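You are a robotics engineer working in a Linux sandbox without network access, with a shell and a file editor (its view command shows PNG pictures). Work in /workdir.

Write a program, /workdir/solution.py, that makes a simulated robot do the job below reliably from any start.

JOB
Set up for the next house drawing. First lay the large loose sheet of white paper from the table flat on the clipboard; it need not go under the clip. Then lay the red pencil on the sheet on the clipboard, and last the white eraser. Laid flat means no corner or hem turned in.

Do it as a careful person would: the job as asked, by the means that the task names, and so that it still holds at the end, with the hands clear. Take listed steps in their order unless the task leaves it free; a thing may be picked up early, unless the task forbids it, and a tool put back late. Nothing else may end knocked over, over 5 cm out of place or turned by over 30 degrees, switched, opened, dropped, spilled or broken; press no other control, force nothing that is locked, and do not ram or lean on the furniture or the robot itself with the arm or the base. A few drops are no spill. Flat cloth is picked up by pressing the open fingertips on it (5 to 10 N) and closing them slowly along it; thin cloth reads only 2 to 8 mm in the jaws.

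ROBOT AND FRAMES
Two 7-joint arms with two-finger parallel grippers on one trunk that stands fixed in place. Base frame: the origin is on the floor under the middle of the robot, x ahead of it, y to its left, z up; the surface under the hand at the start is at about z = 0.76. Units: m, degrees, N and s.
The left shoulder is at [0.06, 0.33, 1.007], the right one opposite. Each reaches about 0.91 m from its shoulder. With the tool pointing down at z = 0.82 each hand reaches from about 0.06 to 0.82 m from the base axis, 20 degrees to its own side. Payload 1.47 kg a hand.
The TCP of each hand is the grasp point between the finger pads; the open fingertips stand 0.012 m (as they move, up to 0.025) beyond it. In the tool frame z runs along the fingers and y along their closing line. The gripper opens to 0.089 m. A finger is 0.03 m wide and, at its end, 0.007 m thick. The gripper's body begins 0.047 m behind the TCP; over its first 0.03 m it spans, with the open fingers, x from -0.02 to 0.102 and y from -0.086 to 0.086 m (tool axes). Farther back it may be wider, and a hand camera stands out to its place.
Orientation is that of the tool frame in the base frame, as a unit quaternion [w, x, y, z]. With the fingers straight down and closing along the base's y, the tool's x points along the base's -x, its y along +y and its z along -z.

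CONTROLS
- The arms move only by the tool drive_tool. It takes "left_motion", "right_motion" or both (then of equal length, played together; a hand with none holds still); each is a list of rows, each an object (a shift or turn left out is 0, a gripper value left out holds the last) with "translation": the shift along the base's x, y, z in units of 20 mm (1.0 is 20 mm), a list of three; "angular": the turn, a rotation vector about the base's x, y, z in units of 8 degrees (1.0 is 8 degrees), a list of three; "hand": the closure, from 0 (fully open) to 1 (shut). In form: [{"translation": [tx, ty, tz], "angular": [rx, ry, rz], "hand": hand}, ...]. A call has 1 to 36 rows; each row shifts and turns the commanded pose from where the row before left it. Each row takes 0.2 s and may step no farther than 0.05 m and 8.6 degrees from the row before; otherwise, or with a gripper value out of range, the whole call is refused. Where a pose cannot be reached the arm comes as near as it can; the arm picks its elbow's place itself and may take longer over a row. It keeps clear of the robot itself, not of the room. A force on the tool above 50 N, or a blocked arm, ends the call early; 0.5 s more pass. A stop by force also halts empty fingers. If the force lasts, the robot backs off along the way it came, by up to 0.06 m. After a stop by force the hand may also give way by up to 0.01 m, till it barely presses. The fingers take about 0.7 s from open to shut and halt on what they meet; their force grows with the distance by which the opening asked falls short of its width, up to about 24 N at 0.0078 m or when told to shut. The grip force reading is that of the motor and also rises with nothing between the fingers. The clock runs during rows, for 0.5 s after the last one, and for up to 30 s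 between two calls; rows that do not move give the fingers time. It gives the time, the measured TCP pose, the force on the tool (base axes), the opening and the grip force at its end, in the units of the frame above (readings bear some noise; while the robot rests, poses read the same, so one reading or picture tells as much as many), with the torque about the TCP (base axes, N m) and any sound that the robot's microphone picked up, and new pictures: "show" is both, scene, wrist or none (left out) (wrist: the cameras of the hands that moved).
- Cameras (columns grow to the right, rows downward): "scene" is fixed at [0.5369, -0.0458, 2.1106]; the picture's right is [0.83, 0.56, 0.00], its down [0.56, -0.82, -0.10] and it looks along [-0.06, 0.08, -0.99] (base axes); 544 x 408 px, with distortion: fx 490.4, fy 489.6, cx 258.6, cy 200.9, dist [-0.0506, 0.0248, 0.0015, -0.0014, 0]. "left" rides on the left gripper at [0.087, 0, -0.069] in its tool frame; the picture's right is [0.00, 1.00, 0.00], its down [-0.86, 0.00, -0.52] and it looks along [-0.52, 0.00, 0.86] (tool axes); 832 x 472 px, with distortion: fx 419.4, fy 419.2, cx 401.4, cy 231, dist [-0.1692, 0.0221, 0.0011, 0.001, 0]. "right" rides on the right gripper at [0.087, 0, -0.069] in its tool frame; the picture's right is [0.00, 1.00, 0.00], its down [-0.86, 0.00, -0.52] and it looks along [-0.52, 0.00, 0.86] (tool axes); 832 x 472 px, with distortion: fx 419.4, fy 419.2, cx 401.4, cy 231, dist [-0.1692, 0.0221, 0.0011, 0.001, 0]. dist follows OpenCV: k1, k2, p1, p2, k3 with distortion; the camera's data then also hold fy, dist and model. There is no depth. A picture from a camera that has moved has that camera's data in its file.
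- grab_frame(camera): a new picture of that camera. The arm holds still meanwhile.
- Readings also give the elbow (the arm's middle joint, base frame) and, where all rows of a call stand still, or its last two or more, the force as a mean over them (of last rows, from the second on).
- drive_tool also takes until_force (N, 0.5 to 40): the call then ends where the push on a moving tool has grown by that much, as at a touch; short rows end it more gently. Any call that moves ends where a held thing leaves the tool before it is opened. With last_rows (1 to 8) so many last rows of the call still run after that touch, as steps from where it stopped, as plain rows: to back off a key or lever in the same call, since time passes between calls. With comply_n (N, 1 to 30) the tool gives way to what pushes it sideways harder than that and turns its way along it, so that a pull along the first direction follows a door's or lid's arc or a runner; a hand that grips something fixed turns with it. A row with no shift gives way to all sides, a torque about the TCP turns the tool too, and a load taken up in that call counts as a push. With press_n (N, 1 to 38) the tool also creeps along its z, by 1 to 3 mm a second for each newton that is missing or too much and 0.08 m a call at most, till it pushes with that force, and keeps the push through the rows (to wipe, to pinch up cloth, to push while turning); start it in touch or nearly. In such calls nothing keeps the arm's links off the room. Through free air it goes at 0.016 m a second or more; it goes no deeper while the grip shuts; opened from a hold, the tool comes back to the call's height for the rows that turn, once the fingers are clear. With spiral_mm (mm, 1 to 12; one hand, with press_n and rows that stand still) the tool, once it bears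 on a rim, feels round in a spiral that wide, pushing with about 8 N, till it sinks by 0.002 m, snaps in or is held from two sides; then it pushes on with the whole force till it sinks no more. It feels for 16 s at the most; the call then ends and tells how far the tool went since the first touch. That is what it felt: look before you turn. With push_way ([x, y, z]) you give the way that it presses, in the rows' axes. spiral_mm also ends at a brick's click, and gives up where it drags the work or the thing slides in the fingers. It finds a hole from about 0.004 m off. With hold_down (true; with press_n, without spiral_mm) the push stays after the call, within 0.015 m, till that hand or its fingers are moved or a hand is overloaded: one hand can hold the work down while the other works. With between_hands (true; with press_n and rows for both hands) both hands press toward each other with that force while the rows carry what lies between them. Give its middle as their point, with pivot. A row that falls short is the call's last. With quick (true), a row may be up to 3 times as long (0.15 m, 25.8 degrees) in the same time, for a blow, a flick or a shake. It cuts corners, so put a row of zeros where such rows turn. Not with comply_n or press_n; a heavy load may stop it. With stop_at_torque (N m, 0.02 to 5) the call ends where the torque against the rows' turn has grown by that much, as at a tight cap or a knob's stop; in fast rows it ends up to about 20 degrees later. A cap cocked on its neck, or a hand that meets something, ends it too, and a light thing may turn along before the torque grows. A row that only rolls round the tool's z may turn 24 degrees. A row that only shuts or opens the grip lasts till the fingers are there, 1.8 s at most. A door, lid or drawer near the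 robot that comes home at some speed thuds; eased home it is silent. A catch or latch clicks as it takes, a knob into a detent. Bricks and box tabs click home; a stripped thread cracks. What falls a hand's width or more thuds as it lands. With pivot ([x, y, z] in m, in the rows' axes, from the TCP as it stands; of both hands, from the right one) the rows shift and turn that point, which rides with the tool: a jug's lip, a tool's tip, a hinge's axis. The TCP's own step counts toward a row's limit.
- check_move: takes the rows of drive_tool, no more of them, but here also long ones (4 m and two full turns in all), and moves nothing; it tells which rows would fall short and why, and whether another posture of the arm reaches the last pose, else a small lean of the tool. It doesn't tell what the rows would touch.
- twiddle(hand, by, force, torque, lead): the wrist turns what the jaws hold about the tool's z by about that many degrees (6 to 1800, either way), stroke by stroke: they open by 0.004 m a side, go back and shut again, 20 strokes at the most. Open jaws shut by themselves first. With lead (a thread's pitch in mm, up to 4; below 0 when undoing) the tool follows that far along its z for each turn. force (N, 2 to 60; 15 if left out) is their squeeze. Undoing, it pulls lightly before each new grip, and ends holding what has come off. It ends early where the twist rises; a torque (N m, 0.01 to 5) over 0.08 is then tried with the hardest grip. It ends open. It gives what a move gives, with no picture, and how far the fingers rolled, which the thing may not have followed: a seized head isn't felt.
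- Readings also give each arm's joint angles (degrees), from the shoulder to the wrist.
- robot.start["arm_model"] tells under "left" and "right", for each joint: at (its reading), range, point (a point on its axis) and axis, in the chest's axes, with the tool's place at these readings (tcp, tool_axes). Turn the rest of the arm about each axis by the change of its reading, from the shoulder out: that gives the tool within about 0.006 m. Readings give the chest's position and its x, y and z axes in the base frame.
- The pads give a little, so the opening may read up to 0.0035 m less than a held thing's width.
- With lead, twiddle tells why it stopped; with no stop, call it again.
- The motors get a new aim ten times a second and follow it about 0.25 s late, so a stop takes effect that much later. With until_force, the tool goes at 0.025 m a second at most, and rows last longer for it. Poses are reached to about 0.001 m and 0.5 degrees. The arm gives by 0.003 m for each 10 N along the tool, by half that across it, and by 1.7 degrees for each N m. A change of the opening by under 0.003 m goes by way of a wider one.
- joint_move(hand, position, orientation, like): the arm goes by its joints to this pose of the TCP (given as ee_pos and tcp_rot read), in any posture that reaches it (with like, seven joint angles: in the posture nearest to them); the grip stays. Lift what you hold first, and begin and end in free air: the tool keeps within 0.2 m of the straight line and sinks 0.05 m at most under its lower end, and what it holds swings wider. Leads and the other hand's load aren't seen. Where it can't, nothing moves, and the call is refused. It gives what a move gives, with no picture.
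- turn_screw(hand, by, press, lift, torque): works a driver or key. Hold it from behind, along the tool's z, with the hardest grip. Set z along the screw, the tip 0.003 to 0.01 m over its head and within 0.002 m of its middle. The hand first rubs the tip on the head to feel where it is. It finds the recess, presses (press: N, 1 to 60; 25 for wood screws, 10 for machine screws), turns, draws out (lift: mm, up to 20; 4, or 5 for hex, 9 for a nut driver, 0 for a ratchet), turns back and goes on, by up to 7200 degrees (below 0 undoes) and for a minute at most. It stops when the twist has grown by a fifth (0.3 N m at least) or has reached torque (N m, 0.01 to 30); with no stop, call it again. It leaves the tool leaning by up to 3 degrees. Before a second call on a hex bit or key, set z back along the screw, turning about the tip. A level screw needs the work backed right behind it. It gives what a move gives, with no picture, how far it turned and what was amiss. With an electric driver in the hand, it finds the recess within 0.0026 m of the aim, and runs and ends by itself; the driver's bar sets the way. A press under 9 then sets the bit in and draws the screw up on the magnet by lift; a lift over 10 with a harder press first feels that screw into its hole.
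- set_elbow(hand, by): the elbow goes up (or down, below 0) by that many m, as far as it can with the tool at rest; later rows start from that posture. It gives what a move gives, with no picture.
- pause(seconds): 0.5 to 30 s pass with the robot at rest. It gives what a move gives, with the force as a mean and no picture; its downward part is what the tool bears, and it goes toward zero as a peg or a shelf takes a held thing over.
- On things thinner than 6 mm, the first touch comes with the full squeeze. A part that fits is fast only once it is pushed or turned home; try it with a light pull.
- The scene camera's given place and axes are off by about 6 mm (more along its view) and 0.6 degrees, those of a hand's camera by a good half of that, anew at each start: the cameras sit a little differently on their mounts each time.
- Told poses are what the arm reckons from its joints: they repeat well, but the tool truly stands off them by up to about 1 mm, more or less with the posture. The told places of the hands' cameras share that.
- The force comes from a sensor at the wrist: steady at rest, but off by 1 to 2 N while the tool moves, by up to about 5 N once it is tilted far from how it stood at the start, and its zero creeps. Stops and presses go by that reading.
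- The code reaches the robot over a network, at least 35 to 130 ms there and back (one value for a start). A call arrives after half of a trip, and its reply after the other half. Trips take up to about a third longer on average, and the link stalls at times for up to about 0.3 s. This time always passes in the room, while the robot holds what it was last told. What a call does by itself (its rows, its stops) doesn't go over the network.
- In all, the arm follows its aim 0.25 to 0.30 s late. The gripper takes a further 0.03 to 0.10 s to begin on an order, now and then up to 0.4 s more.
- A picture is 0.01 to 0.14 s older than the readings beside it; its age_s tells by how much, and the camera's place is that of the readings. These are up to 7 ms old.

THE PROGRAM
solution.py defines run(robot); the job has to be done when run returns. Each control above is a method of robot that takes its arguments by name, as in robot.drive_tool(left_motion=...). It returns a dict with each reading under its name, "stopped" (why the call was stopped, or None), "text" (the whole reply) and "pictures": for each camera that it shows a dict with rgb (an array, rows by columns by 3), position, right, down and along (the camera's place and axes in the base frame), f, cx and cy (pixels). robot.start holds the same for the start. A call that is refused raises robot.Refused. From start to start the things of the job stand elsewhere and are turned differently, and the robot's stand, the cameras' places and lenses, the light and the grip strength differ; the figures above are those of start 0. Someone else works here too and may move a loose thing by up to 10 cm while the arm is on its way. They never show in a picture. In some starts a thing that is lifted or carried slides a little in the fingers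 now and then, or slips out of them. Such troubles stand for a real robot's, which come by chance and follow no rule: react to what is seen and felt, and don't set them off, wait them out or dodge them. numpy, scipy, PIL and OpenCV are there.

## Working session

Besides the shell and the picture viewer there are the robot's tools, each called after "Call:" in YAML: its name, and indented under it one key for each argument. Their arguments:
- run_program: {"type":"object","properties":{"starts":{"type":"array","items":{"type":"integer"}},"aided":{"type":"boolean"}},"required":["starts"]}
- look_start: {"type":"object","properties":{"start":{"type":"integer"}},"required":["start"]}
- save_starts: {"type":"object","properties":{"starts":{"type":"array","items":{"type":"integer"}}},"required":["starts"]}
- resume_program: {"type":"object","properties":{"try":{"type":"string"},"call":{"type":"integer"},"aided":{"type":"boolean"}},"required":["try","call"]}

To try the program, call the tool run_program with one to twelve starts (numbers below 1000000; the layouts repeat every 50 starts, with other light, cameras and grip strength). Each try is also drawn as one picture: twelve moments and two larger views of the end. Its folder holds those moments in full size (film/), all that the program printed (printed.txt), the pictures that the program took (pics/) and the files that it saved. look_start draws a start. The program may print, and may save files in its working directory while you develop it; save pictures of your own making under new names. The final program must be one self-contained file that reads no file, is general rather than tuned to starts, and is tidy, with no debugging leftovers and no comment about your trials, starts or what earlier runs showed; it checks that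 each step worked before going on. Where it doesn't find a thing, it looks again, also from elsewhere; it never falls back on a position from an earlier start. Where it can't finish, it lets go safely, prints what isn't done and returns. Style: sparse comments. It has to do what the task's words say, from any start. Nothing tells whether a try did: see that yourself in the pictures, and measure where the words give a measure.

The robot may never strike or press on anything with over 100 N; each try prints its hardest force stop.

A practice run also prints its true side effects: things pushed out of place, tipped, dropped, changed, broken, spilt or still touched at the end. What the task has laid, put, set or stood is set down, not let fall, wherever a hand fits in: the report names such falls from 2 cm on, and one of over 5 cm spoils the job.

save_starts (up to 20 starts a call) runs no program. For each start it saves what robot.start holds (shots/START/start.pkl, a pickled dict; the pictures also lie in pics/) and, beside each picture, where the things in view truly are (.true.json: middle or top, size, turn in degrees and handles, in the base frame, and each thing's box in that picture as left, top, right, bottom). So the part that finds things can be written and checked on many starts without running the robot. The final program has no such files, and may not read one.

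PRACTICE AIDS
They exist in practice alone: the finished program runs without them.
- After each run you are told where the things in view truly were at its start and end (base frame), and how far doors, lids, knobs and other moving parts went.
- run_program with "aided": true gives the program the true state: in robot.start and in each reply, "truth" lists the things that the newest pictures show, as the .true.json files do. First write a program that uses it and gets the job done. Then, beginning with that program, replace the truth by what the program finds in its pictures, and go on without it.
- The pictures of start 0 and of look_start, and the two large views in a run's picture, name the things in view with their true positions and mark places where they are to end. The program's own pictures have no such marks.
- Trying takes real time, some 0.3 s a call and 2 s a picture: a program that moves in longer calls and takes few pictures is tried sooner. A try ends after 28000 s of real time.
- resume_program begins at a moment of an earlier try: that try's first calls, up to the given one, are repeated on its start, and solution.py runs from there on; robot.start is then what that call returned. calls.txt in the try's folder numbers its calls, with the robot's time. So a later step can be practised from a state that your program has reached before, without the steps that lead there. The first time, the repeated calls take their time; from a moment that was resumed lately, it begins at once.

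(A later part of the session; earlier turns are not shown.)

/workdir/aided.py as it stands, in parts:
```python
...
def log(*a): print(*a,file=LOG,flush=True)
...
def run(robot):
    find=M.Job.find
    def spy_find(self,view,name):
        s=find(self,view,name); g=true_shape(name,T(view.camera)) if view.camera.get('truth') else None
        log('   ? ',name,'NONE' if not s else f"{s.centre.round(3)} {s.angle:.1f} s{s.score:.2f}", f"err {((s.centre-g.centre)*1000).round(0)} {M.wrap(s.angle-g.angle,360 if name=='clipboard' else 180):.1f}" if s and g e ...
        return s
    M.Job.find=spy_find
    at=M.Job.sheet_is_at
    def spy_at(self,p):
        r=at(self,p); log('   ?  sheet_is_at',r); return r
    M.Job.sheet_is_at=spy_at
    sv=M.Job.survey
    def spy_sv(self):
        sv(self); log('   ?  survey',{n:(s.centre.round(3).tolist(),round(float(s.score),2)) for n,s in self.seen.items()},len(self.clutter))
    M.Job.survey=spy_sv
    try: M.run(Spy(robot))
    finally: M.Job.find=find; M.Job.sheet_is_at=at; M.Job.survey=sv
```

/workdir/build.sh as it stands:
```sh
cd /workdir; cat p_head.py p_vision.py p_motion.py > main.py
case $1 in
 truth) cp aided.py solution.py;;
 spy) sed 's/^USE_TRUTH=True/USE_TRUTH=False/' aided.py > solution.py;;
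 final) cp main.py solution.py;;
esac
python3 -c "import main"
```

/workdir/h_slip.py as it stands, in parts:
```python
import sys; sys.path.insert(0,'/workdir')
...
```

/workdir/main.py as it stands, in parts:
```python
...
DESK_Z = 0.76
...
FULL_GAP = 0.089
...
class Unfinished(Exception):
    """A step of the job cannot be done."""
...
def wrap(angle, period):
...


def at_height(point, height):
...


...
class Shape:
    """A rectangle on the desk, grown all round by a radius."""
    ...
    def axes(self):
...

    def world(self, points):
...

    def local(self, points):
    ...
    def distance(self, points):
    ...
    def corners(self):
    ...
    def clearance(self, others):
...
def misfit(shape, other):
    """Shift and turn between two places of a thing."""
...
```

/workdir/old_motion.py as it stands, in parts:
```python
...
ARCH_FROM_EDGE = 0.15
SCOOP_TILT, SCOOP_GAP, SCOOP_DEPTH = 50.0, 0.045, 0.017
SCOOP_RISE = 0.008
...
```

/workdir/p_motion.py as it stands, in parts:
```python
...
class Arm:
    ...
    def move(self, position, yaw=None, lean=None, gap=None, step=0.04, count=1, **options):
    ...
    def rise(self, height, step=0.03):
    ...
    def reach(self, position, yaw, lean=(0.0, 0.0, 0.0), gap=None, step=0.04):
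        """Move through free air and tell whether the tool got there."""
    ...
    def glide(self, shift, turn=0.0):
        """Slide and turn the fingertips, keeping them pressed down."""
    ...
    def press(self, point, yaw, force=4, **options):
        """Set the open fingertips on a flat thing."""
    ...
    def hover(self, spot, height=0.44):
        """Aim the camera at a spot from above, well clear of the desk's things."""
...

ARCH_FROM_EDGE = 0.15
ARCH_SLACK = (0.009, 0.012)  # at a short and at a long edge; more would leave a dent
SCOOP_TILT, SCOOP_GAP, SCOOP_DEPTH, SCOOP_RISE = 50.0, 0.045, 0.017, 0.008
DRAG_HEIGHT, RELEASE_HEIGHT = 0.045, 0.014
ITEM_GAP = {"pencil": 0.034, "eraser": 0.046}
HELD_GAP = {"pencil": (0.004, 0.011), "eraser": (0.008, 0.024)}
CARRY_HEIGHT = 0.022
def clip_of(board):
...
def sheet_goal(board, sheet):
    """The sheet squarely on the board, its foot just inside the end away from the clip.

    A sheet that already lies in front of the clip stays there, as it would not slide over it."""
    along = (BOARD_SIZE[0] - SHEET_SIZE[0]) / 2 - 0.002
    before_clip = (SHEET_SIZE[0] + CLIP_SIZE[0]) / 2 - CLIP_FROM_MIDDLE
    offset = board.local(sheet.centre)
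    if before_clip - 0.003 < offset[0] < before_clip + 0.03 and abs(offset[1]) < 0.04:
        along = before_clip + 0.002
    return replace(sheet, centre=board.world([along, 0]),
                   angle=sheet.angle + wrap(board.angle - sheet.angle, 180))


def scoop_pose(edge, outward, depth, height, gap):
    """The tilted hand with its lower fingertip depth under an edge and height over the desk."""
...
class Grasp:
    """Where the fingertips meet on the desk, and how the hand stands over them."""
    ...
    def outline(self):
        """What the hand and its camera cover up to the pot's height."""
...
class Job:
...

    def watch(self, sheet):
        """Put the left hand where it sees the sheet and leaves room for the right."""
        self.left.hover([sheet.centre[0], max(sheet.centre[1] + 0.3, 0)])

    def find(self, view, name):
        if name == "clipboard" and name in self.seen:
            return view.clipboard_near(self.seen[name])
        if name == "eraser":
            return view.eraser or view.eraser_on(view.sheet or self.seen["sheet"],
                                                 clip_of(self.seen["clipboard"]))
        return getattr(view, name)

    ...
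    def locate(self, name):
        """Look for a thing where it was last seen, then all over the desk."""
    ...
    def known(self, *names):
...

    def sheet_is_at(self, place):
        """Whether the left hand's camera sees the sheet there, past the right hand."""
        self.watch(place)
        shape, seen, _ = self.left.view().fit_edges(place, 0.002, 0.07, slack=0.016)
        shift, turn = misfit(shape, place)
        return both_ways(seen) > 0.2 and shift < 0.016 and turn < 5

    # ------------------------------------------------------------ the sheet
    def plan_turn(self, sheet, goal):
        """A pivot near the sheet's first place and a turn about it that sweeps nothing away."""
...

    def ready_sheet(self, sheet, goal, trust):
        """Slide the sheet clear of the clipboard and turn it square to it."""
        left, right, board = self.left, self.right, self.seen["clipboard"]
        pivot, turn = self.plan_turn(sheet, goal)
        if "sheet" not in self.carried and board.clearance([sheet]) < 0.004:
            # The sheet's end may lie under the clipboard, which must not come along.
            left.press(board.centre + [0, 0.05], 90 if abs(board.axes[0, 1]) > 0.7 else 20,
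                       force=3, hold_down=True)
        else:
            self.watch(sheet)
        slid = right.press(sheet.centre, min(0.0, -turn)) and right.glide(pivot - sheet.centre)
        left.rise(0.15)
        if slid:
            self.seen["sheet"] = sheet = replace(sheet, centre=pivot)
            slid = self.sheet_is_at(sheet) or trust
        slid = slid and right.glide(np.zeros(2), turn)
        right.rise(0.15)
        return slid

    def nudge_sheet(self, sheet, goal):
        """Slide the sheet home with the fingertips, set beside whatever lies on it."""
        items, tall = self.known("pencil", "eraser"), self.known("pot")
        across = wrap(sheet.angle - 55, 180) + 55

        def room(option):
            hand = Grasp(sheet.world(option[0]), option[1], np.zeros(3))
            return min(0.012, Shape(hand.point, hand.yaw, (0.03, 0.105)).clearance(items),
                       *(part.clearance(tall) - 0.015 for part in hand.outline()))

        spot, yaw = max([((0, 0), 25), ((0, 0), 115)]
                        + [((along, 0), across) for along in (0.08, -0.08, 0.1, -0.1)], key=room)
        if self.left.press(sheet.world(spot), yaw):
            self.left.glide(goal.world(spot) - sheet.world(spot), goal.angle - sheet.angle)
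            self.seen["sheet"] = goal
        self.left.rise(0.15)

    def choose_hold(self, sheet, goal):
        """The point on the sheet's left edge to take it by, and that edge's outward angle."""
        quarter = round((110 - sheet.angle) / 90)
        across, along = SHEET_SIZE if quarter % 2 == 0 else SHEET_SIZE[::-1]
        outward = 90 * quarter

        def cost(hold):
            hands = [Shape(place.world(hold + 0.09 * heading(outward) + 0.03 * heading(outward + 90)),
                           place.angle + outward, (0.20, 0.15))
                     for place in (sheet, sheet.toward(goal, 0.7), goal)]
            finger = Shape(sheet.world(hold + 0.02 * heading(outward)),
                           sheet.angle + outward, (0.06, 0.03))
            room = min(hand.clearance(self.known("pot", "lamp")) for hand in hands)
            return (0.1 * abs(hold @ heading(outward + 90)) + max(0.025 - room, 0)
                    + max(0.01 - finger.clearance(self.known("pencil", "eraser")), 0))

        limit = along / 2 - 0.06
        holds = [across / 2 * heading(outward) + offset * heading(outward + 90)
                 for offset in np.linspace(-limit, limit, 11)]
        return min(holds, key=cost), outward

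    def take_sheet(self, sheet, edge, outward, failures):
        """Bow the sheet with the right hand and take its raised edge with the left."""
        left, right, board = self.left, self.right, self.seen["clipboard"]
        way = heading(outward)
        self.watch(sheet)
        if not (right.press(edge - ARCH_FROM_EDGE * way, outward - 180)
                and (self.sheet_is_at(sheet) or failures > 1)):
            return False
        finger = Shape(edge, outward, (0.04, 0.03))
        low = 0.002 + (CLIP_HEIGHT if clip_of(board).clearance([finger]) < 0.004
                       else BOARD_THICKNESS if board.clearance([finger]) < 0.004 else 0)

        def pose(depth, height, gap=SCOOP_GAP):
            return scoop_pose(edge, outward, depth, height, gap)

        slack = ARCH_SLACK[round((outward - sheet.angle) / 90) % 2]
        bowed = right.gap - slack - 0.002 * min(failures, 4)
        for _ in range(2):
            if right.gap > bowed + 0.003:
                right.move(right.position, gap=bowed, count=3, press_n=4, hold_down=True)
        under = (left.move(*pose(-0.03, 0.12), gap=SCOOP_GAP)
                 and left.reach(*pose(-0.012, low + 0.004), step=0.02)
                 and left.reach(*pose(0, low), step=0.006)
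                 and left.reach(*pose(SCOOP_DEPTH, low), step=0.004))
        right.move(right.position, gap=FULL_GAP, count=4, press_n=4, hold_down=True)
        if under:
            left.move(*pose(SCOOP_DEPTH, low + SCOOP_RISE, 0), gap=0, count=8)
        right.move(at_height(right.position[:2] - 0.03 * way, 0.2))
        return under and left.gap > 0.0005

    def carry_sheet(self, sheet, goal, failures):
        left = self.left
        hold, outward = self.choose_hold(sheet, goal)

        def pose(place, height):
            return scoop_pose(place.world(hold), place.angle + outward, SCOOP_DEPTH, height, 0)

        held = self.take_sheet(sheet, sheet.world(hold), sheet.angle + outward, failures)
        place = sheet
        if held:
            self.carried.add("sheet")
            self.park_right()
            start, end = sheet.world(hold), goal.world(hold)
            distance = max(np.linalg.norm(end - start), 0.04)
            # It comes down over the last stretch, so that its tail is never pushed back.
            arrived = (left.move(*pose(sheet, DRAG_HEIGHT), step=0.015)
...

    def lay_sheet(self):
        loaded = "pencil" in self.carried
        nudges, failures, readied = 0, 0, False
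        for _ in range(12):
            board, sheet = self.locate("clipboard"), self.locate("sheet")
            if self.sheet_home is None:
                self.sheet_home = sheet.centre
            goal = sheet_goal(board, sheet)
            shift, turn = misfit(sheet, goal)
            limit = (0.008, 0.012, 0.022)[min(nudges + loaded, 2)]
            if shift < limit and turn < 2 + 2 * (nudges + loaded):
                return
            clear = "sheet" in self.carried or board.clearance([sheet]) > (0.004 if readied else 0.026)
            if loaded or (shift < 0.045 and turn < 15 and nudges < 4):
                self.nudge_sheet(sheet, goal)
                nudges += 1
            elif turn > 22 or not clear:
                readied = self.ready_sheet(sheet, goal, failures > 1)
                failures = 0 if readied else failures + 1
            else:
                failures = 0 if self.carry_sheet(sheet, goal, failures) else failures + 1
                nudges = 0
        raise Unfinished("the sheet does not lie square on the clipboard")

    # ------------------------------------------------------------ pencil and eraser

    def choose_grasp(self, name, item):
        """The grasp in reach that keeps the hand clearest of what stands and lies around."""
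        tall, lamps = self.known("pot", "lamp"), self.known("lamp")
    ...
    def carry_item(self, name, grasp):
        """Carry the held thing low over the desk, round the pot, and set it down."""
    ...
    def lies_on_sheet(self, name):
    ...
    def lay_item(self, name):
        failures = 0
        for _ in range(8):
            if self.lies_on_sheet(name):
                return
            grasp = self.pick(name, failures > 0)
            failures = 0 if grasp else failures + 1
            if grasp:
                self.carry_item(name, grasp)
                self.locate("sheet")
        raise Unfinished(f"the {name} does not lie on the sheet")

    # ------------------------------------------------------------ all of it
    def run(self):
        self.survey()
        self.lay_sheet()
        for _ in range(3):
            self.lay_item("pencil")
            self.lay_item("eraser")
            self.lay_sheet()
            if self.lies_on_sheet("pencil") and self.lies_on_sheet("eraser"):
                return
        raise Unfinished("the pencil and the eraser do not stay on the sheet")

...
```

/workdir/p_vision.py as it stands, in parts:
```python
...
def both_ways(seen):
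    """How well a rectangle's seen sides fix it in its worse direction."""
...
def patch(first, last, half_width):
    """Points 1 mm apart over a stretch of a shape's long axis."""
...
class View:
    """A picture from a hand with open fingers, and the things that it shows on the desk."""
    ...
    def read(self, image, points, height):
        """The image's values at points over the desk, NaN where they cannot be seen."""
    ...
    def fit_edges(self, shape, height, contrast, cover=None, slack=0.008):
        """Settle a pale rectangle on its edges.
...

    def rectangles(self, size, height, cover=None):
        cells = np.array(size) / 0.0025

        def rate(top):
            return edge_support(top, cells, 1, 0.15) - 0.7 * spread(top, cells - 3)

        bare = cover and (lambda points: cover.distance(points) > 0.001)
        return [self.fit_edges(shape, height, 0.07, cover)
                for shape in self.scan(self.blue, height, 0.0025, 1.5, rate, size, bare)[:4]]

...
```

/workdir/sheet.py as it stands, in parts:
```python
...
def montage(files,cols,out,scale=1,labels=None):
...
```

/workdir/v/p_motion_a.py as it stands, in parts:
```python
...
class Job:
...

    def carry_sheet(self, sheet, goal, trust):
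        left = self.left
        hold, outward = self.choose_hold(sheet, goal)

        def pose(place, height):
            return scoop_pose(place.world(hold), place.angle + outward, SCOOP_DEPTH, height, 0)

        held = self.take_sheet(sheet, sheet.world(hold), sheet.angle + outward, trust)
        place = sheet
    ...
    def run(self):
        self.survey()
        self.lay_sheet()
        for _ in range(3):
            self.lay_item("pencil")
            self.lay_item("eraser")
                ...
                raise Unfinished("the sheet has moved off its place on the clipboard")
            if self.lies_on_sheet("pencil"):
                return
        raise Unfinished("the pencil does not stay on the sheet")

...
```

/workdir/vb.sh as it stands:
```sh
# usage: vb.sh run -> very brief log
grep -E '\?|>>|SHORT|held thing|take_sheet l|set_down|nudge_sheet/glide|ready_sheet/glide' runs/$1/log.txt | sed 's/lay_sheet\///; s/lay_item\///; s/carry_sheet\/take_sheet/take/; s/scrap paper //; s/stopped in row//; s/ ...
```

```bash
cd /workdir; sh vb.sh 023_start23 110 | sed -n 4,60p
```

```text
21 37.6 ready_sheet/glide r p[0.4807, -0.3085, 0.773] F[-0.1, 1.4, 4.8] g0.0893 
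 >> sheet [0.481, -0.309, 0.76] 0.76 1.0
 ? sheet_is_at True
23 38.9 ready_sheet/glide r p[0.4804, -0.3096, 0.7731] F[0.2, 1.1, 5.0] g0.0889 
 ? clipboard [0.592 0.051] 89.2 s0.96 err [-1. 2.] -0.8
 ? sheet [ 0.48 -0.31] 89.2 s0.99 err [-0. -0.] 0.0
 ? sheet_is_at True
 >> sheet [0.481, -0.31, 0.766] 0.778 0.99
 >> sheet [0.481, -0.311, 0.762] 0.781 1.0
 >> sheet [0.482, -0.307, 0.763] 0.787 1.0
 >> sheet [0.481, -0.297, 0.771] 0.82 0.96
 >> sheet [0.544, -0.083, 0.774] 0.823 0.97
 >> sheet [0.545, -0.079, 0.764] 0.771 1.0
 ? clipboard [0.591 0.051] 89.1 s0.39 err [-2. 2.] -0.9
 ? sheet [ 0.544 -0.077] 88.2 s0.93 err [-1. 2.] 0.0
 ? sheet_is_at True
 >> sheet [0.541, -0.078, 0.765] 0.78 1.0
 >> sheet [0.545, -0.079, 0.764] 0.774 1.0
 ? clipboard [0.591 0.052] 89.1 s0.39 err [-2. 3.] -0.9
 ? sheet [ 0.544 -0.077] 88.4 s0.93 err [-0. 2.] 0.1
 ? sheet_is_at True
 >> sheet [0.541, -0.081, 0.764] 0.775 1.0
 ? clipboard [0.591 0.05 ] 89.0 s0.39 err [-2. 1.] -1.0
 ? sheet [ 0.544 -0.079] 89.4 s0.94 err [-0. 2.] 0.2
 ? sheet_is_at True
 ? clipboard [0.591 0.052] 89.0 s0.40 err [-2. 3.] -1.0
 ? sheet [ 0.543 -0.08 ] 88.9 s0.93 err [0. 2.] 0.1
 ? sheet_is_at True
134 230.5 take/mv l p[0.5197, 0.1456, 0.9882] F[0.5, -1.0, -3.8] g0.0509 STOP 6 (right hand): the held thing l
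 >> sheet [0.537, -0.082, 0.765] 0.78 1.0
 >> sheet [0.542, -0.082, 0.764] 0.777 1.0
 ? clipboard [0.591 0.052] 89.0 s0.40 err [-2. 3.] -1.0
 ? sheet [ 0.541 -0.081] 88.7 s0.94 err [-1. 2.] 0.1
 ? sheet_is_at True
 >> sheet [0.535, -0.082, 0.764] 0.777 1.0
150 258.8 take/mv l p[0.5008, 0.1734, 1.0384] F[1.6, -1.0, -1.5] g0.0574 STOP 5 (right hand): the held thing l
 >> sheet [0.542, -0.083, 0.764] 0.777 1.0
 ? clipboard [0.591 0.052] 89.0 s0.40 err [-2. 3.] -1.0
 ? sheet [ 0.541 -0.082] 88.5 s0.95 err [-0. 1.] 0.0
 ? sheet_is_at True
 >> sheet [0.534, -0.082, 0.764] 0.775 1.0
166 286.7 take/mv l p[0.5205, 0.1408, 0.9809] F[1.9, 0.9, -2.1] g0.0452 STOP 7 (right hand): the held thing le
 ? clipboard [0.591 0.052] 89.1 s0.40 err [-2. 3.] -0.9
 ? sheet [ 0.537 -0.081] 87.2 s0.93 err [0. 2.] 0.0
 ? sheet_is_at True
 >> sheet [0.53, -0.081, 0.764] 0.772 1.0
182 314.7 take/mv l p[0.4784, 0.2133, 1.1025] F[0.6, 1.8, 0.0] g0.0764 STOP 2 (right hand): the held thing lef
 ? clipboard [0.591 0.052] 89.0 s0.40 err [-2. 3.] -1.0
 ? sheet [ 0.533 -0.082] 87.0 s0.93 err [-1. 1.] 0.1
 ? sheet_is_at True
 >> sheet [0.525, -0.082, 0.763] 0.772 1.0
198 343.1 take/mv l p[0.5401, 0.1048, 0.922] F[0.6, 0.6, 0.2] g0.0448 STOP 7 (right hand): the held thing left
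 >> sheet [0.532, -0.083, 0.764] 0.772 1.0
 ? clipboard [0.591 0.052] 89.0 s0.40 err [-1. 3.] -1.0
 ? sheet [ 0.532 -0.081] 87.3 s0.95 err [-0. 2.] 0.0
 ? sheet_is_at True
 >> sheet [0.522, -0.081, 0.763] 0.772 1.0
```

View /workdir/runs/023_start1/film.png

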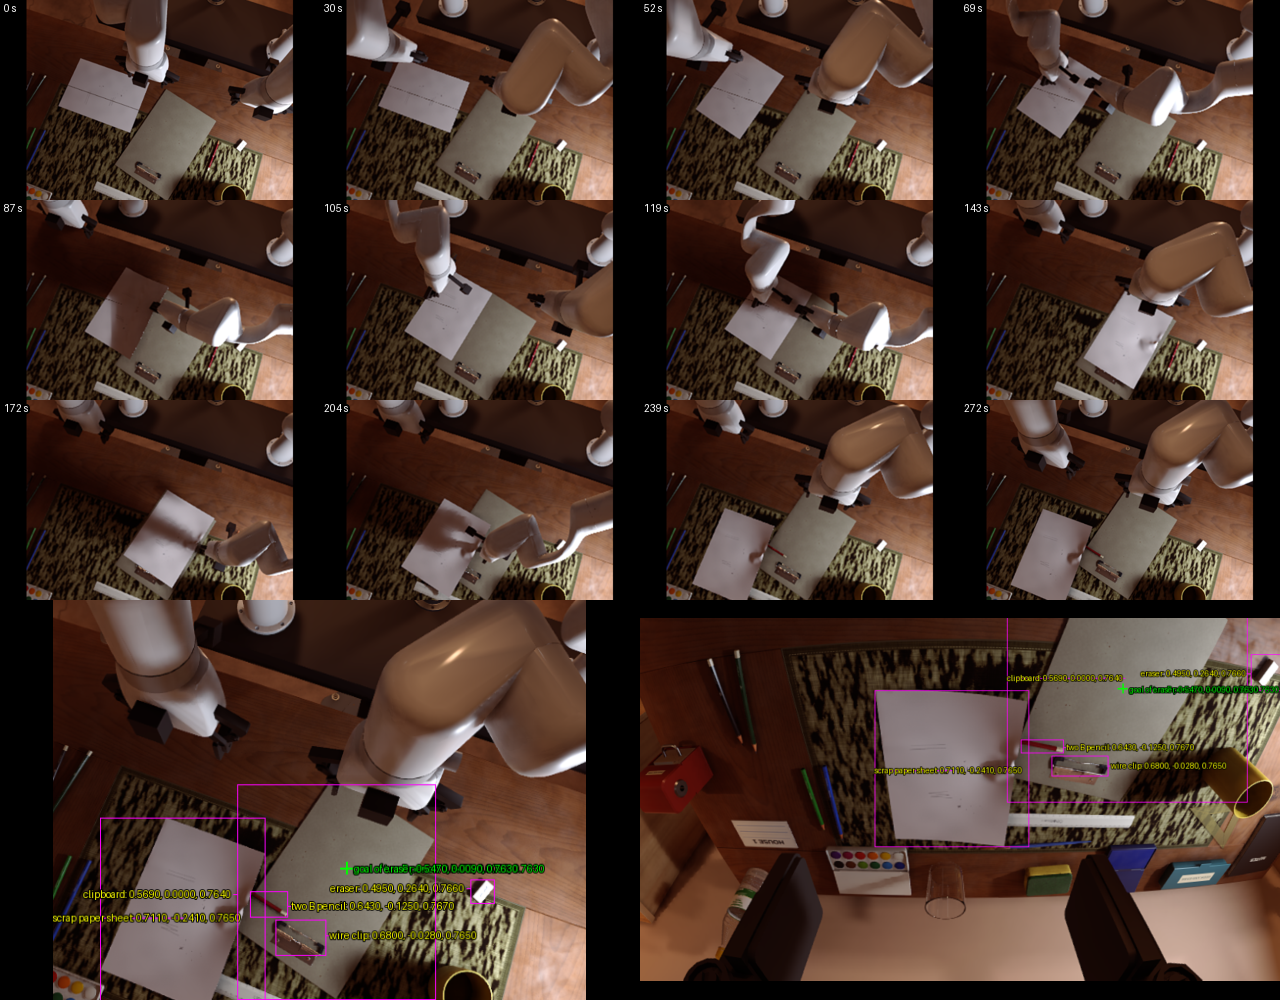

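```bash
cd /workdir; sh vb.sh 023_start1 110 | sed -n 9,75p
```

```text
 ? clipboard [ 0.572 -0.005] 165.7 s0.96 err [-3. -3.] -0.3
 ? sheet [ 0.474 -0.309] 166.0 s1.00 err [-5. -2.] -0.2
 ? sheet_is_at True
 >> sheet [0.478, -0.306, 0.764] 0.784 0.98
 >> sheet [0.481, -0.303, 0.764] 0.789 1.0
 >> sheet [0.485, -0.293, 0.775] 0.827 0.95
 >> sheet [0.513, -0.178, 0.774] 0.829 0.95
 >> sheet [0.514, -0.174, 0.761] 0.765 1.0
 ? clipboard [ 0.571 -0.006] 165.6 s0.83 err [-4. -4.] -0.4
 ? sheet [ 0.509 -0.174] 168.1 s0.98 err [-5. 0.] -0.2
 ? sheet_is_at True
 >> sheet [0.513, -0.174, 0.765] 0.788 0.98
 >> sheet [0.519, -0.17, 0.766] 0.791 1.0
 >> sheet [0.52, -0.162, 0.776] 0.825 0.96
 >> sheet [0.552, -0.027, 0.778] 0.824 0.96
 >> sheet [0.557, 0.002, 0.769] 0.796 1.0
 ? clipboard [ 0.576 -0.006] 165.7 s0.89 err [ 1. -4.] -0.3
 ? sheet [ 0.558 -0.001] 168.0 s0.88 err [ 1. -1.] -0.6
88 156.5 nudge_sheet/glide l p[0.5538, -0.0003, 0.7764] F[0.5, -0.3, 3.0] g0.0891 
 >> sheet [0.553, 0.0, 0.768] 0.79 1.0
 ? clipboard [ 0.573 -0.002] 165.6 s0.91 err [-2. 0.] -0.4
 ? sheet [ 0.553 -0. ] 165.5 s0.79 err [ 0. -0.] -0.4
 ? pencil [0.562 0.173] 176.3 s1.00 err [ 2. -3.] 0.3
 ? pencil [0.561 0.174] 176.3 s1.00 err [ 1. -2.] 0.3
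 >> pencil [0.497, 0.232, 0.764] 170.0 
 ? pencil [0.497 0.228] 170.0 s1.00 err [ 0. -4.] 0.0
 ? pencil [0.497 0.229] 170.0 s1.00 err [-0. -3.] 0.0
 ? pencil [0.495 0.23 ] 171.0 s1.00 err [-2. -2.] 1.0
 >> pencil [0.497, 0.23, 0.785] 171.0 
 >> sheet [0.636, -0.137, 0.769] 0.812 1.0
 >> pencil [0.582, -0.006, 0.784] -104.0 
122 201.7 carry_item/set_down l p[0.5896, 0.0221, 0.7931] F[-0.2, 0.1, 0.1] g0.0072 
 >> pencil [0.583, -0.005, 0.771] -104.0 
 >> pencil [0.581, -0.004, 0.767] -104.0 
 ? sheet [ 0.638 -0.14 ] 168.8 s0.63 err [ 2. -3.] -0.1
 ? sheet [ 0.637 -0.141] 168.8 s0.74 err [ 1. -3.] -0.2
 ? pencil [0.583 0.009] 76.1 s0.72 err [ 2. 13.] 0.1
 ? pencil [0.587 0.012] 75.9 s0.70 err [ 6. 16.] -0.1
 >> pencil [0.584, -0.005, 0.786] -104.0 
141 227.4 carry_item/mv l p[0.6413, -0.098, 0.8085] F[0.0, -0.1, 0.1] g0.008 SHORT 
 >> sheet [0.706, -0.236, 0.767] 0.815 0.99
 >> pencil [0.638, -0.115, 0.786] -102.0 
142 231.5 carry_item/set_down l p[0.641, -0.0986, 0.7915] F[-0.1, -0.1, 0.1] g0.008 
 >> pencil [0.637, -0.116, 0.769] -102.0 
145 235.7 carry_item/rise/mv l p[0.6367, -0.0956, 0.8631] F[-0.1, 0.1, 0.2] g0.0243 SHORT 
146 236.6 locate/look/hover/rise/mv l p[0.6348, -0.095, 0.8762] F[0.3, -0.1, 0.1] g0.0243 SHORT 
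 ? sheet [ 0.708 -0.242] 179.4 s0.63 err [ 1. -5.] -0.1
 ? sheet [ 0.701 -0.237] 178.6 s0.74 err [-6. 0.] -0.9
 ? pencil [ 0.638 -0.107] 77.5 s0.79 err [-0. 9.] -0.5
 ? pencil [ 0.643 -0.102] 77.5 s0.74 err [ 5. 14.] -0.5
159 248.3 pick/mv l p[0.6438, -0.0768, 0.9005] F[0.0, -0.2, 0.1] g0.0705 SHORT 
 >> clipboard [0.569, 0.0, 0.764] 166.0 
 >> pencil [0.64, -0.118, 0.782] -102.0 
166 258.6 carry_item/mv l p[0.6542, -0.0818, 0.8052] F[0.0, -0.4, 0.2] g0.0072 SHORT 
 >> sheet [0.711, -0.241, 0.767] 0.81 1.0
 >> pencil [0.645, -0.127, 0.782] -102.0 
167 261.2 carry_item/set_down l p[0.6541, -0.0811, 0.7936] F[0.1, -0.2, 0.1] g0.0072 
 >> pencil [0.645, -0.126, 0.771] -102.0 
 >> pencil [0.643, -0.125, 0.767] -102.0 
170 265.3 carry_item/rise/mv l p[0.6525, -0.0803, 0.8401] F[-0.1, -0.2, 0.3] g0.0232 SHORT 
 ? sheet [ 0.707 -0.245] 175.8 s0.62 err [-4. -3.] -4.0
172 267.2 lies_on_sheet/locate/look/hover/rise/mv l p[0.6509, -0.0794, 0.8634] F[-0.2, -0.3, 0.2] g0.0232 SHOR
 ? pencil [ 0.644 -0.116] 78.2 s0.75 err [1. 9.] 0.2
```

```bash
cd /workdir; for s in 0 14 7; do echo == $s; sh vb.sh 023_start$s 110 | grep '>> sheet\|glide\|STOP' | head -24 | cut -c1-70 | paste - - ; done; grep -n 'take_sheet' runs/023_start1/log.txt | grep -v 'press/\|hover\|view' | sed 's/lay_sheet.carry_sheet.take_sheet//' | cut -c1-100
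python3 - <<'E'
import glob,cv2
from sheet import montage
ims=[];L=[]
for s,ns in ((1,(86,)),(0,()),(14,()),(7,())):
    r=f'runs/023_start{s}'; ts=sorted(glob.glob(r+'/truth_*.json')); ps=[f for f in sorted(glob.glob(r+'/pics/*.png')) if '/000_' not in f]
    for k in (12,14):
        ims.append(cv2.imread(ps[k])[40:380,150:700]); L.append(f'{s} {ts[k][-8:-5]}')
montage(ims,4,'v/a.png',0.62,L)
E
```

```text
== 0
21 40.6 ready_sheet/glide r p[0.4276, -0.2727, 0.7733] F[0.4, 0.6, 3.2	 >> sheet [0.43, -0.269, 0.76] 0.76 1.0
24 42.9 ready_sheet/glide r p[0.4276, -0.2732, 0.7731] F[0.1, 0.4, 3.3	 >> sheet [0.431, -0.269, 0.765] 0.78 0.98
 >> sheet [0.433, -0.266, 0.763] 0.79 1.0	 >> sheet [0.432, -0.257, 0.772] 0.824 0.96
 >> sheet [0.444, -0.155, 0.772] 0.825 0.96	 >> sheet [0.444, -0.149, 0.761] 0.763 1.0
 >> sheet [0.446, -0.148, 0.767] 0.779 0.98	 >> sheet [0.445, -0.162, 0.764] 0.782 1.0
 >> sheet [0.448, -0.154, 0.772] 0.812 0.98	 >> sheet [0.47, 0.025, 0.774] 0.812 0.98
 >> sheet [0.475, 0.057, 0.765] 0.78 1.0	87 153.1 nudge_sheet/glide l p[0.4693, 0.0616, 0.7758] F[0.4, -0.3, 3.
 >> sheet [0.469, 0.063, 0.765] 0.777 1.0	
== 14
21 42.1 ready_sheet/glide r p[0.4325, -0.291, 0.773] F[0.6, -0.7, 3.4]	23 45.9 ready_sheet/glide r p[0.4321, -0.2908, 0.7733] F[-0.3, -0.1, 3
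 >> sheet [0.431, -0.294, 0.763] 0.783 0.99	 >> sheet [0.431, -0.29, 0.764] 0.788 1.0
 >> sheet [0.432, -0.282, 0.776] 0.822 0.95	 >> sheet [0.403, -0.091, 0.776] 0.823 0.95
 >> sheet [0.404, -0.084, 0.763] 0.772 1.0	 >> sheet [0.404, -0.083, 0.767] 0.788 1.0
 >> sheet [0.406, -0.071, 0.775] 0.82 0.95	 >> sheet [0.389, 0.005, 0.777] 0.82 0.96
 >> sheet [0.381, 0.037, 0.767] 0.789 1.0	
== 7
20 39.1 ready_sheet/glide r p[0.438, -0.3388, 0.7732] F[-1.0, -0.1, 5.	22 42.9 ready_sheet/glide r p[0.4382, -0.3392, 0.7732] F[-0.1, 0.0, 3.
 >> sheet [0.436, -0.331, 0.76] 0.76 1.0	 >> sheet [0.435, -0.331, 0.764] 0.783 0.98
 >> sheet [0.438, -0.328, 0.763] 0.787 1.0	 >> sheet [0.439, -0.316, 0.774] 0.824 0.96
 >> sheet [0.461, -0.113, 0.775] 0.825 0.96	 >> sheet [0.46, -0.105, 0.763] 0.773 1.0
 >> sheet [0.456, -0.107, 0.778] 0.83 0.93	 >> sheet [0.457, -0.111, 0.77] 0.798 0.99
 >> sheet [0.459, -0.121, 0.77] 0.804 0.99	 >> sheet [0.457, -0.126, 0.783] 0.843 0.88
 >> sheet [0.455, -0.122, 0.773] 0.818 0.97	 >> sheet [0.458, -0.131, 0.773] 0.819 0.97
 >> sheet [0.457, -0.129, 0.768] 0.796 0.99	 >> sheet [0.455, -0.135, 0.782] 0.842 0.88
 >> sheet [0.455, -0.133, 0.778] 0.826 0.92	 >> sheet [0.457, -0.131, 0.77] 0.8 0.99
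 >> sheet [0.456, -0.121, 0.78] 0.834 0.94	 >> sheet [0.476, -0.036, 0.781] 0.835 0.94
 >> sheet [0.482, -0.009, 0.772] 0.799 0.98	 >> sheet [0.483, -0.013, 0.772] 0.809 0.98
133 233.1 carry_item/mv l p[0.5108, -0.0097, 0.8058] F[-0.2, 0.2, 0.6]	152 261.7 carry_item/set_down l p[0.4318, 0.0393, 0.7903] F[0.0, 0.0, 
45:36 66.2 /mv r p[0.4122, -0.3395, 0.7774] F[-0.3, -1.0, 6.0] g0.0768 ez1.28 j7 -51.3   
47:37 69.5 /mv l p[0.4555, -0.1609, 0.9183] F[0.5, 0.1, 0.4] g0.0448 ez1.21 j7 -174.9   
48:38 72.0 /reach/mv l p[0.4537, -0.1774, 0.8061] F[0.7, 0.1, 0.3] g0.0448 ez1.12 j7 -163.4   
49:39 73.0 /reach/mv l p[0.4514, -0.1774, 0.8047] F[0.7, -0.1, 0.9] g0.0448 ez1.11 j7 -162.0   
50:40 74.2 /reach/mv l p[0.449, -0.1898, 0.8011] F[0.5, 0.1, 0.5] g0.0448 ez1.10 j7 -158.0   
51:41 75.8 /reach/mv l p[0.4438, -0.2054, 0.8008] F[0.3, 0.1, 0.6] g0.0448 ez1.10 j7 -156.8   
52:42 77.2 /mv r p[0.412, -0.3399, 0.7734] F[0.0, 0.1, 0.2] g0.0887 ez1.28 j7 -51.0   
53:43 79.4 /mv l p[0.4468, -0.1932, 0.7922] F[-0.3, -2.6, 0.7] g0.0015 ez1.10 j7 -157.5   
54:44 81.0 /mv r p[0.4043, -0.3687, 0.9584] F[0.1, 0.0, 0.0] g0.0887 ez1.25 j7 -54.0   
81:64 113.2 /mv r p[0.4496, -0.2066, 0.7777] F[0.9, 0.4, 5.2] g0.0771 ez1.28 j7 -81.8   
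82:65 116.0 /mv l p[0.4864, -0.0256, 0.9181] F[0.4, 0.2, 0.5] g0.0448 ez1.16 j7 -160.1   
83:66 118.5 /reach/mv l p[0.4818, -0.0435, 0.8088] F[0.4, 0.3, 0.5] g0.0448 ez1.10 j7 -158.1   
84:67 119.8 /reach/mv l p[0.48, -0.0561, 0.8033] F[0.4, 0.4, 0.1] g0.0448 ez1.10 j7 -157.3   
85:68 121.3 /reach/mv l p[0.4772, -0.0724, 0.8042] F[0.5, 0.3, 0.2] g0.0448 ez1.09 j7 -156.0   
87:69 122.7 /mv r p[0.4484, -0.2077, 0.7736] F[0.1, 0.0, 0.3] g0.0887 ez1.28 j7 -82.4   
88:70 125.6 /mv l p[0.4787, -0.0587, 0.7947] F[-0.3, -2.2, 0.3] g0.0015 ez1.09 j7 -157.7   
89:71 127.2 /mv r p[0.4417, -0.237, 0.9578] F[0.0, -0.1, 0.1] g0.0887 ez1.28 j7 -46.2   
```

View /workdir/v/a.png

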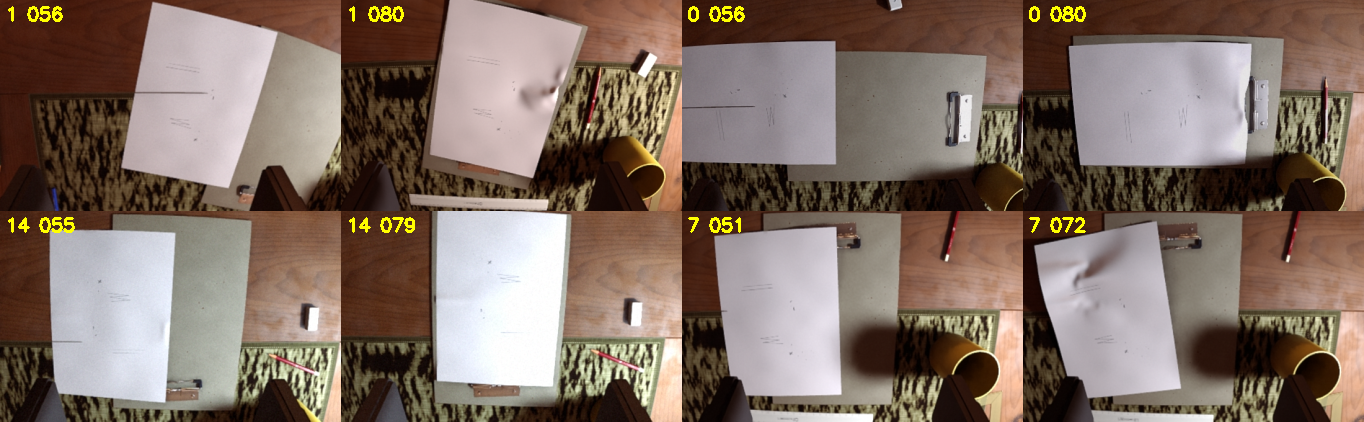

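```bash
cd /workdir; python3 - <<'E'
def sub(s,a,b):
    assert s.count(a)==1,(s.count(a),a)
    return s.replace(a,b)
def between(s,a,b,new):
    i=s.index(a); j=s.index(b,i); return s[:i]+new+s[j:]
s=open('p_vision.py').read()
s=sub(s,'''    def rectangles(self''','''    def edge_offset(self, edge):
        """How far outward of a place on the sheet's edge the paper seems to end."""
        points = patch(-0.025, 0.015, 0.012)
        profile = np.exp(self.read(self.blue, edge.world(points), 0.001))
        if np.isnan(profile).any():
            return np.nan
        return np.median(points[0, np.gradient(profile, axis=1).argmin(1), 0])

    def rectangles(self''')
open('p_vision.py','w').write(s)

s=open('p_motion.py').read()
s=sub(s,'''ARCH_FROM_EDGE = 0.15
ARCH_SLACK = (0.009, 0.012)  # at a short and at a long edge; more would leave a dent''','''ARCH_FROM_EDGE, ARCH_HEIGHT = 0.15, 0.013
ARCH_SLACKS = (0.0095, 0.013, 0.017)  # the more slack, the likelier a dent''')
s=sub(s,"SCOOP_TILT, SCOOP_GAP, SCOOP_DEPTH, SCOOP_RISE = 50.0, 0.045, 0.017, 0.008","SCOOP_TILT, SCOOP_GAP, SCOOP_DEPTH = 50.0, 0.045, 0.017")
s=sub(s,'''    offset = board.local(sheet.centre)
    if before_clip - 0.003 < offset[0] < before_clip + 0.03 and abs(offset[1]) < 0.04:
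''','''    if board.distance(sheet.centre) < 0 and board.local(sheet.centre)[0] > before_clip - 0.003:
''')
s=between(s,"    def watch(self","    def find(self",'''    def watch(self, spot):
        """Put the left hand where it sees a spot from the side and leaves room for the right."""
        self.left.hover([spot[0], max(spot[1] + 0.3, 0)])

''')
s=between(s,"    def sheet_is_at(self","    # ---",'''    def sheet_is_at(self, place):
        """Whether the left hand's camera sees the sheet there, past the right hand."""
        shape, seen, _ = self.left.view().fit_edges(place, 0.002, 0.07, slack=0.016)
        shift, turn = misfit(shape, place)
        return both_ways(seen) > 0.2 and shift < 0.016 and turn < 5

''')
s=between(s,"    def ready_sheet(self","    def choose_hold",'''    def ready_sheet(self, sheet, goal, trust):
        """Slide the sheet clear of the clipboard and turn it square to it."""
        left, right, board = self.left, self.right, self.seen["clipboard"]
        pivot, turn = self.plan_turn(sheet, goal)
        if "sheet" not in self.carried and board.clearance([sheet]) < 0.004:
            # The sheet's end may lie under the clipboard, which must not come along.
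            left.press(board.centre + [0, 0.05], 90 if abs(board.axes[0, 1]) > 0.7 else 20,
                       force=3, hold_down=True)
        else:
            self.watch(sheet.centre)
        off_board = np.clip(0.06 - board.distance(sheet.centre), 0, 0.06)
        slid = (right.press(sheet.centre - [0, off_board], min(0.0, -turn))
                and right.glide(pivot - sheet.centre))
        left.rise(0.15)
        if slid:
            self.seen["sheet"] = sheet = replace(sheet, centre=pivot)
            self.watch(pivot)
            slid = self.sheet_is_at(sheet) or trust
        slid = slid and right.glide(np.zeros(2), turn)
        right.rise(0.15)
        return slid

    def nudge_sheet(self, sheet, goal):
        """Slide the sheet home with the fingertips, set beside whatever lies on it."""
        board = self.seen["clipboard"]
        low, tall = self.known("pencil", "eraser") + [clip_of(board)], self.known("pot")

        def cost(option):
            spot, yaw = option
            tips = Shape(sheet.world(spot), yaw, (0.03, 0.105))
            room = min(tips.clearance(low), *(-place.distance(tips.corners()).max() for place in (sheet, board)))
            hand = Grasp(goal.world(spot), yaw, np.zeros(3)).outline()
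            return (np.linalg.norm(spot) + 1e-4 * abs(yaw - 30) + 20 * max(0.015 - room, 0)
                    + 20 * max(0.025 - min(part.clearance(tall) for part in hand), 0))

        yaws = wrap(sheet.angle + np.array([0, 90]) - 55, 180) + 55
        spot, yaw = min((((along, across), yaw) for along in np.arange(-0.1, 0.11, 0.025)
                         for across in np.arange(-0.06, 0.07, 0.03) for yaw in yaws), key=cost)
        if self.left.press(sheet.world(spot), yaw):
            self.left.glide(goal.world(spot) - sheet.world(spot), goal.angle - sheet.angle)
            self.seen["sheet"] = goal
        self.left.rise(0.15)

''')
s=between(s,"    def take_sheet(self","    def carry_sheet",'''    def bow_sheet(self, edge):
        """Close the right hand on the sheet until its edge is seen to stand clear of the desk."""
        right, view = self.right, self.left.view()
        flat, start = view.edge_offset(edge), right.gap
        slope = (view.eye[2] - DESK_Z) / edge.local(view.eye[:2])[0]
        for slack in ARCH_SLACKS:
            right.move(right.position, gap=start - slack, count=3, press_n=4, hold_down=True)
            if slope * (flat - self.left.view().edge_offset(edge)) > ARCH_HEIGHT:
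                return True
        return False

    def take_sheet(self, sheet, edge, trust):
        """Bow the sheet with the right hand and take its raised edge with the left."""
        left, right = self.left, self.right
        middle = edge.world([-ARCH_FROM_EDGE, 0])
        self.watch(edge.world([-0.1, 0]))
        if not (right.press(middle, edge.angle - 180) and (self.sheet_is_at(sheet) or trust)):
            return False

        def pose(depth, height, gap=SCOOP_GAP):
            return scoop_pose(edge.centre, edge.angle, depth, height, gap)

        under = (self.bow_sheet(edge)
                 and left.move(*pose(-0.03, 0.12), gap=SCOOP_GAP)
                 and left.reach(*pose(-0.012, 0.006), step=0.02)
                 and left.reach(*pose(0, 0.002), step=0.006)
                 and left.reach(*pose(SCOOP_DEPTH, 0.002), step=0.004))
        right.move(right.position, gap=FULL_GAP, count=4, press_n=4, hold_down=True)
        if under:
            left.move(*pose(SCOOP_DEPTH, 0.01, 0), gap=0, count=8)
        right.move(at_height(edge.world([-ARCH_FROM_EDGE - 0.03, 0]), 0.2))
        return under and left.gap > 0.0005

''')
s=sub(s,"def carry_sheet(self, sheet, goal, failures):","def carry_sheet(self, sheet, goal, trust):")
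s=sub(s,"self.take_sheet(sheet, sheet.world(hold), sheet.angle + outward, failures)","self.take_sheet(sheet, Shape(sheet.world(hold), sheet.angle + outward), trust)")
s=between(s,"    def lay_sheet(self","    # ---",'''    def lay_sheet(self):
        """Bring the sheet onto the clipboard, or make sure that it still lies there."""
        settled = int("sheet" in self.carried)
        nudges, failures, readied = 0, 0, False
        for _ in range(12):
            board, sheet = self.locate("clipboard"), self.locate("sheet")
            if self.sheet_home is None:
                self.sheet_home = sheet.centre
            goal = sheet_goal(board, sheet)
            shift, turn = misfit(sheet, goal)
            most_shift, most_turn = SHEET_TOLERANCES[min(settled + nudges, 2)]
            if shift < most_shift and turn < most_turn:
                return
            loaded = settled and sheet.clearance(self.known("pencil", "eraser")) < 0
            if board.distance(sheet.centre) < 0 and turn < 25 and nudges < 4:
                self.nudge_sheet(sheet, goal)
                nudges += 1
            elif loaded:
                break
            elif turn > 22 or board.clearance([sheet]) < (0.016 if readied else 0.026):
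                readied = self.ready_sheet(sheet, goal, failures > 1)
                failures = 0 if readied else failures + 1
            else:
                failures = 0 if self.carry_sheet(sheet, goal, failures > 1) else failures + 1
                nudges = 0
        raise Unfinished("the sheet does not lie square on the clipboard")

''')
s=sub(s,"DRAG_HEIGHT, RELEASE_HEIGHT = 0.045, 0.014\n","DRAG_HEIGHT, RELEASE_HEIGHT = 0.045, 0.014\nSHEET_TOLERANCES = ((0.008, 2), (0.012, 4), (0.022, 6))  # shift and turn, eased after each nudge\n")
s=sub(s,'''                self.carry_item(name, grasp)
                self.locate("sheet")
''','''                self.carry_item(name, grasp)
                self.locate(name)
                self.lay_sheet()
''')
s=sub(s,'''            self.lay_sheet()
            if self.lies_on_sheet("pencil") and self.lies_on_sheet("eraser"):
                return
        raise Unfinished("the pencil and the eraser do not stay on the sheet")''','''            if self.lies_on_sheet("pencil"):
                return
        raise Unfinished("the pencil does not stay on the sheet")''')
open('p_motion.py','w').write(s)
s=open('aided.py').read()
s=sub(s,"    sv=M.Job.survey\n","""    eo=M.View.edge_offset
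    def spy_eo(self,e):
        r=eo(self,e); log('   ?  edge_offset %.4f slope %.2f'%(r,(self.eye[2]-0.76)/e.local(self.eye[:2])[0])); return r
    M.View.edge_offset=spy_eo
    sv=M.Job.survey
""")
s=sub(s,"M.Job.survey=sv\n","M.Job.survey=sv; M.View.edge_offset=eo\n")
open('aided.py','w').write(s)
E
sh build.sh spy; cp h_slip.py solution.py
```

```text
(no output)
```

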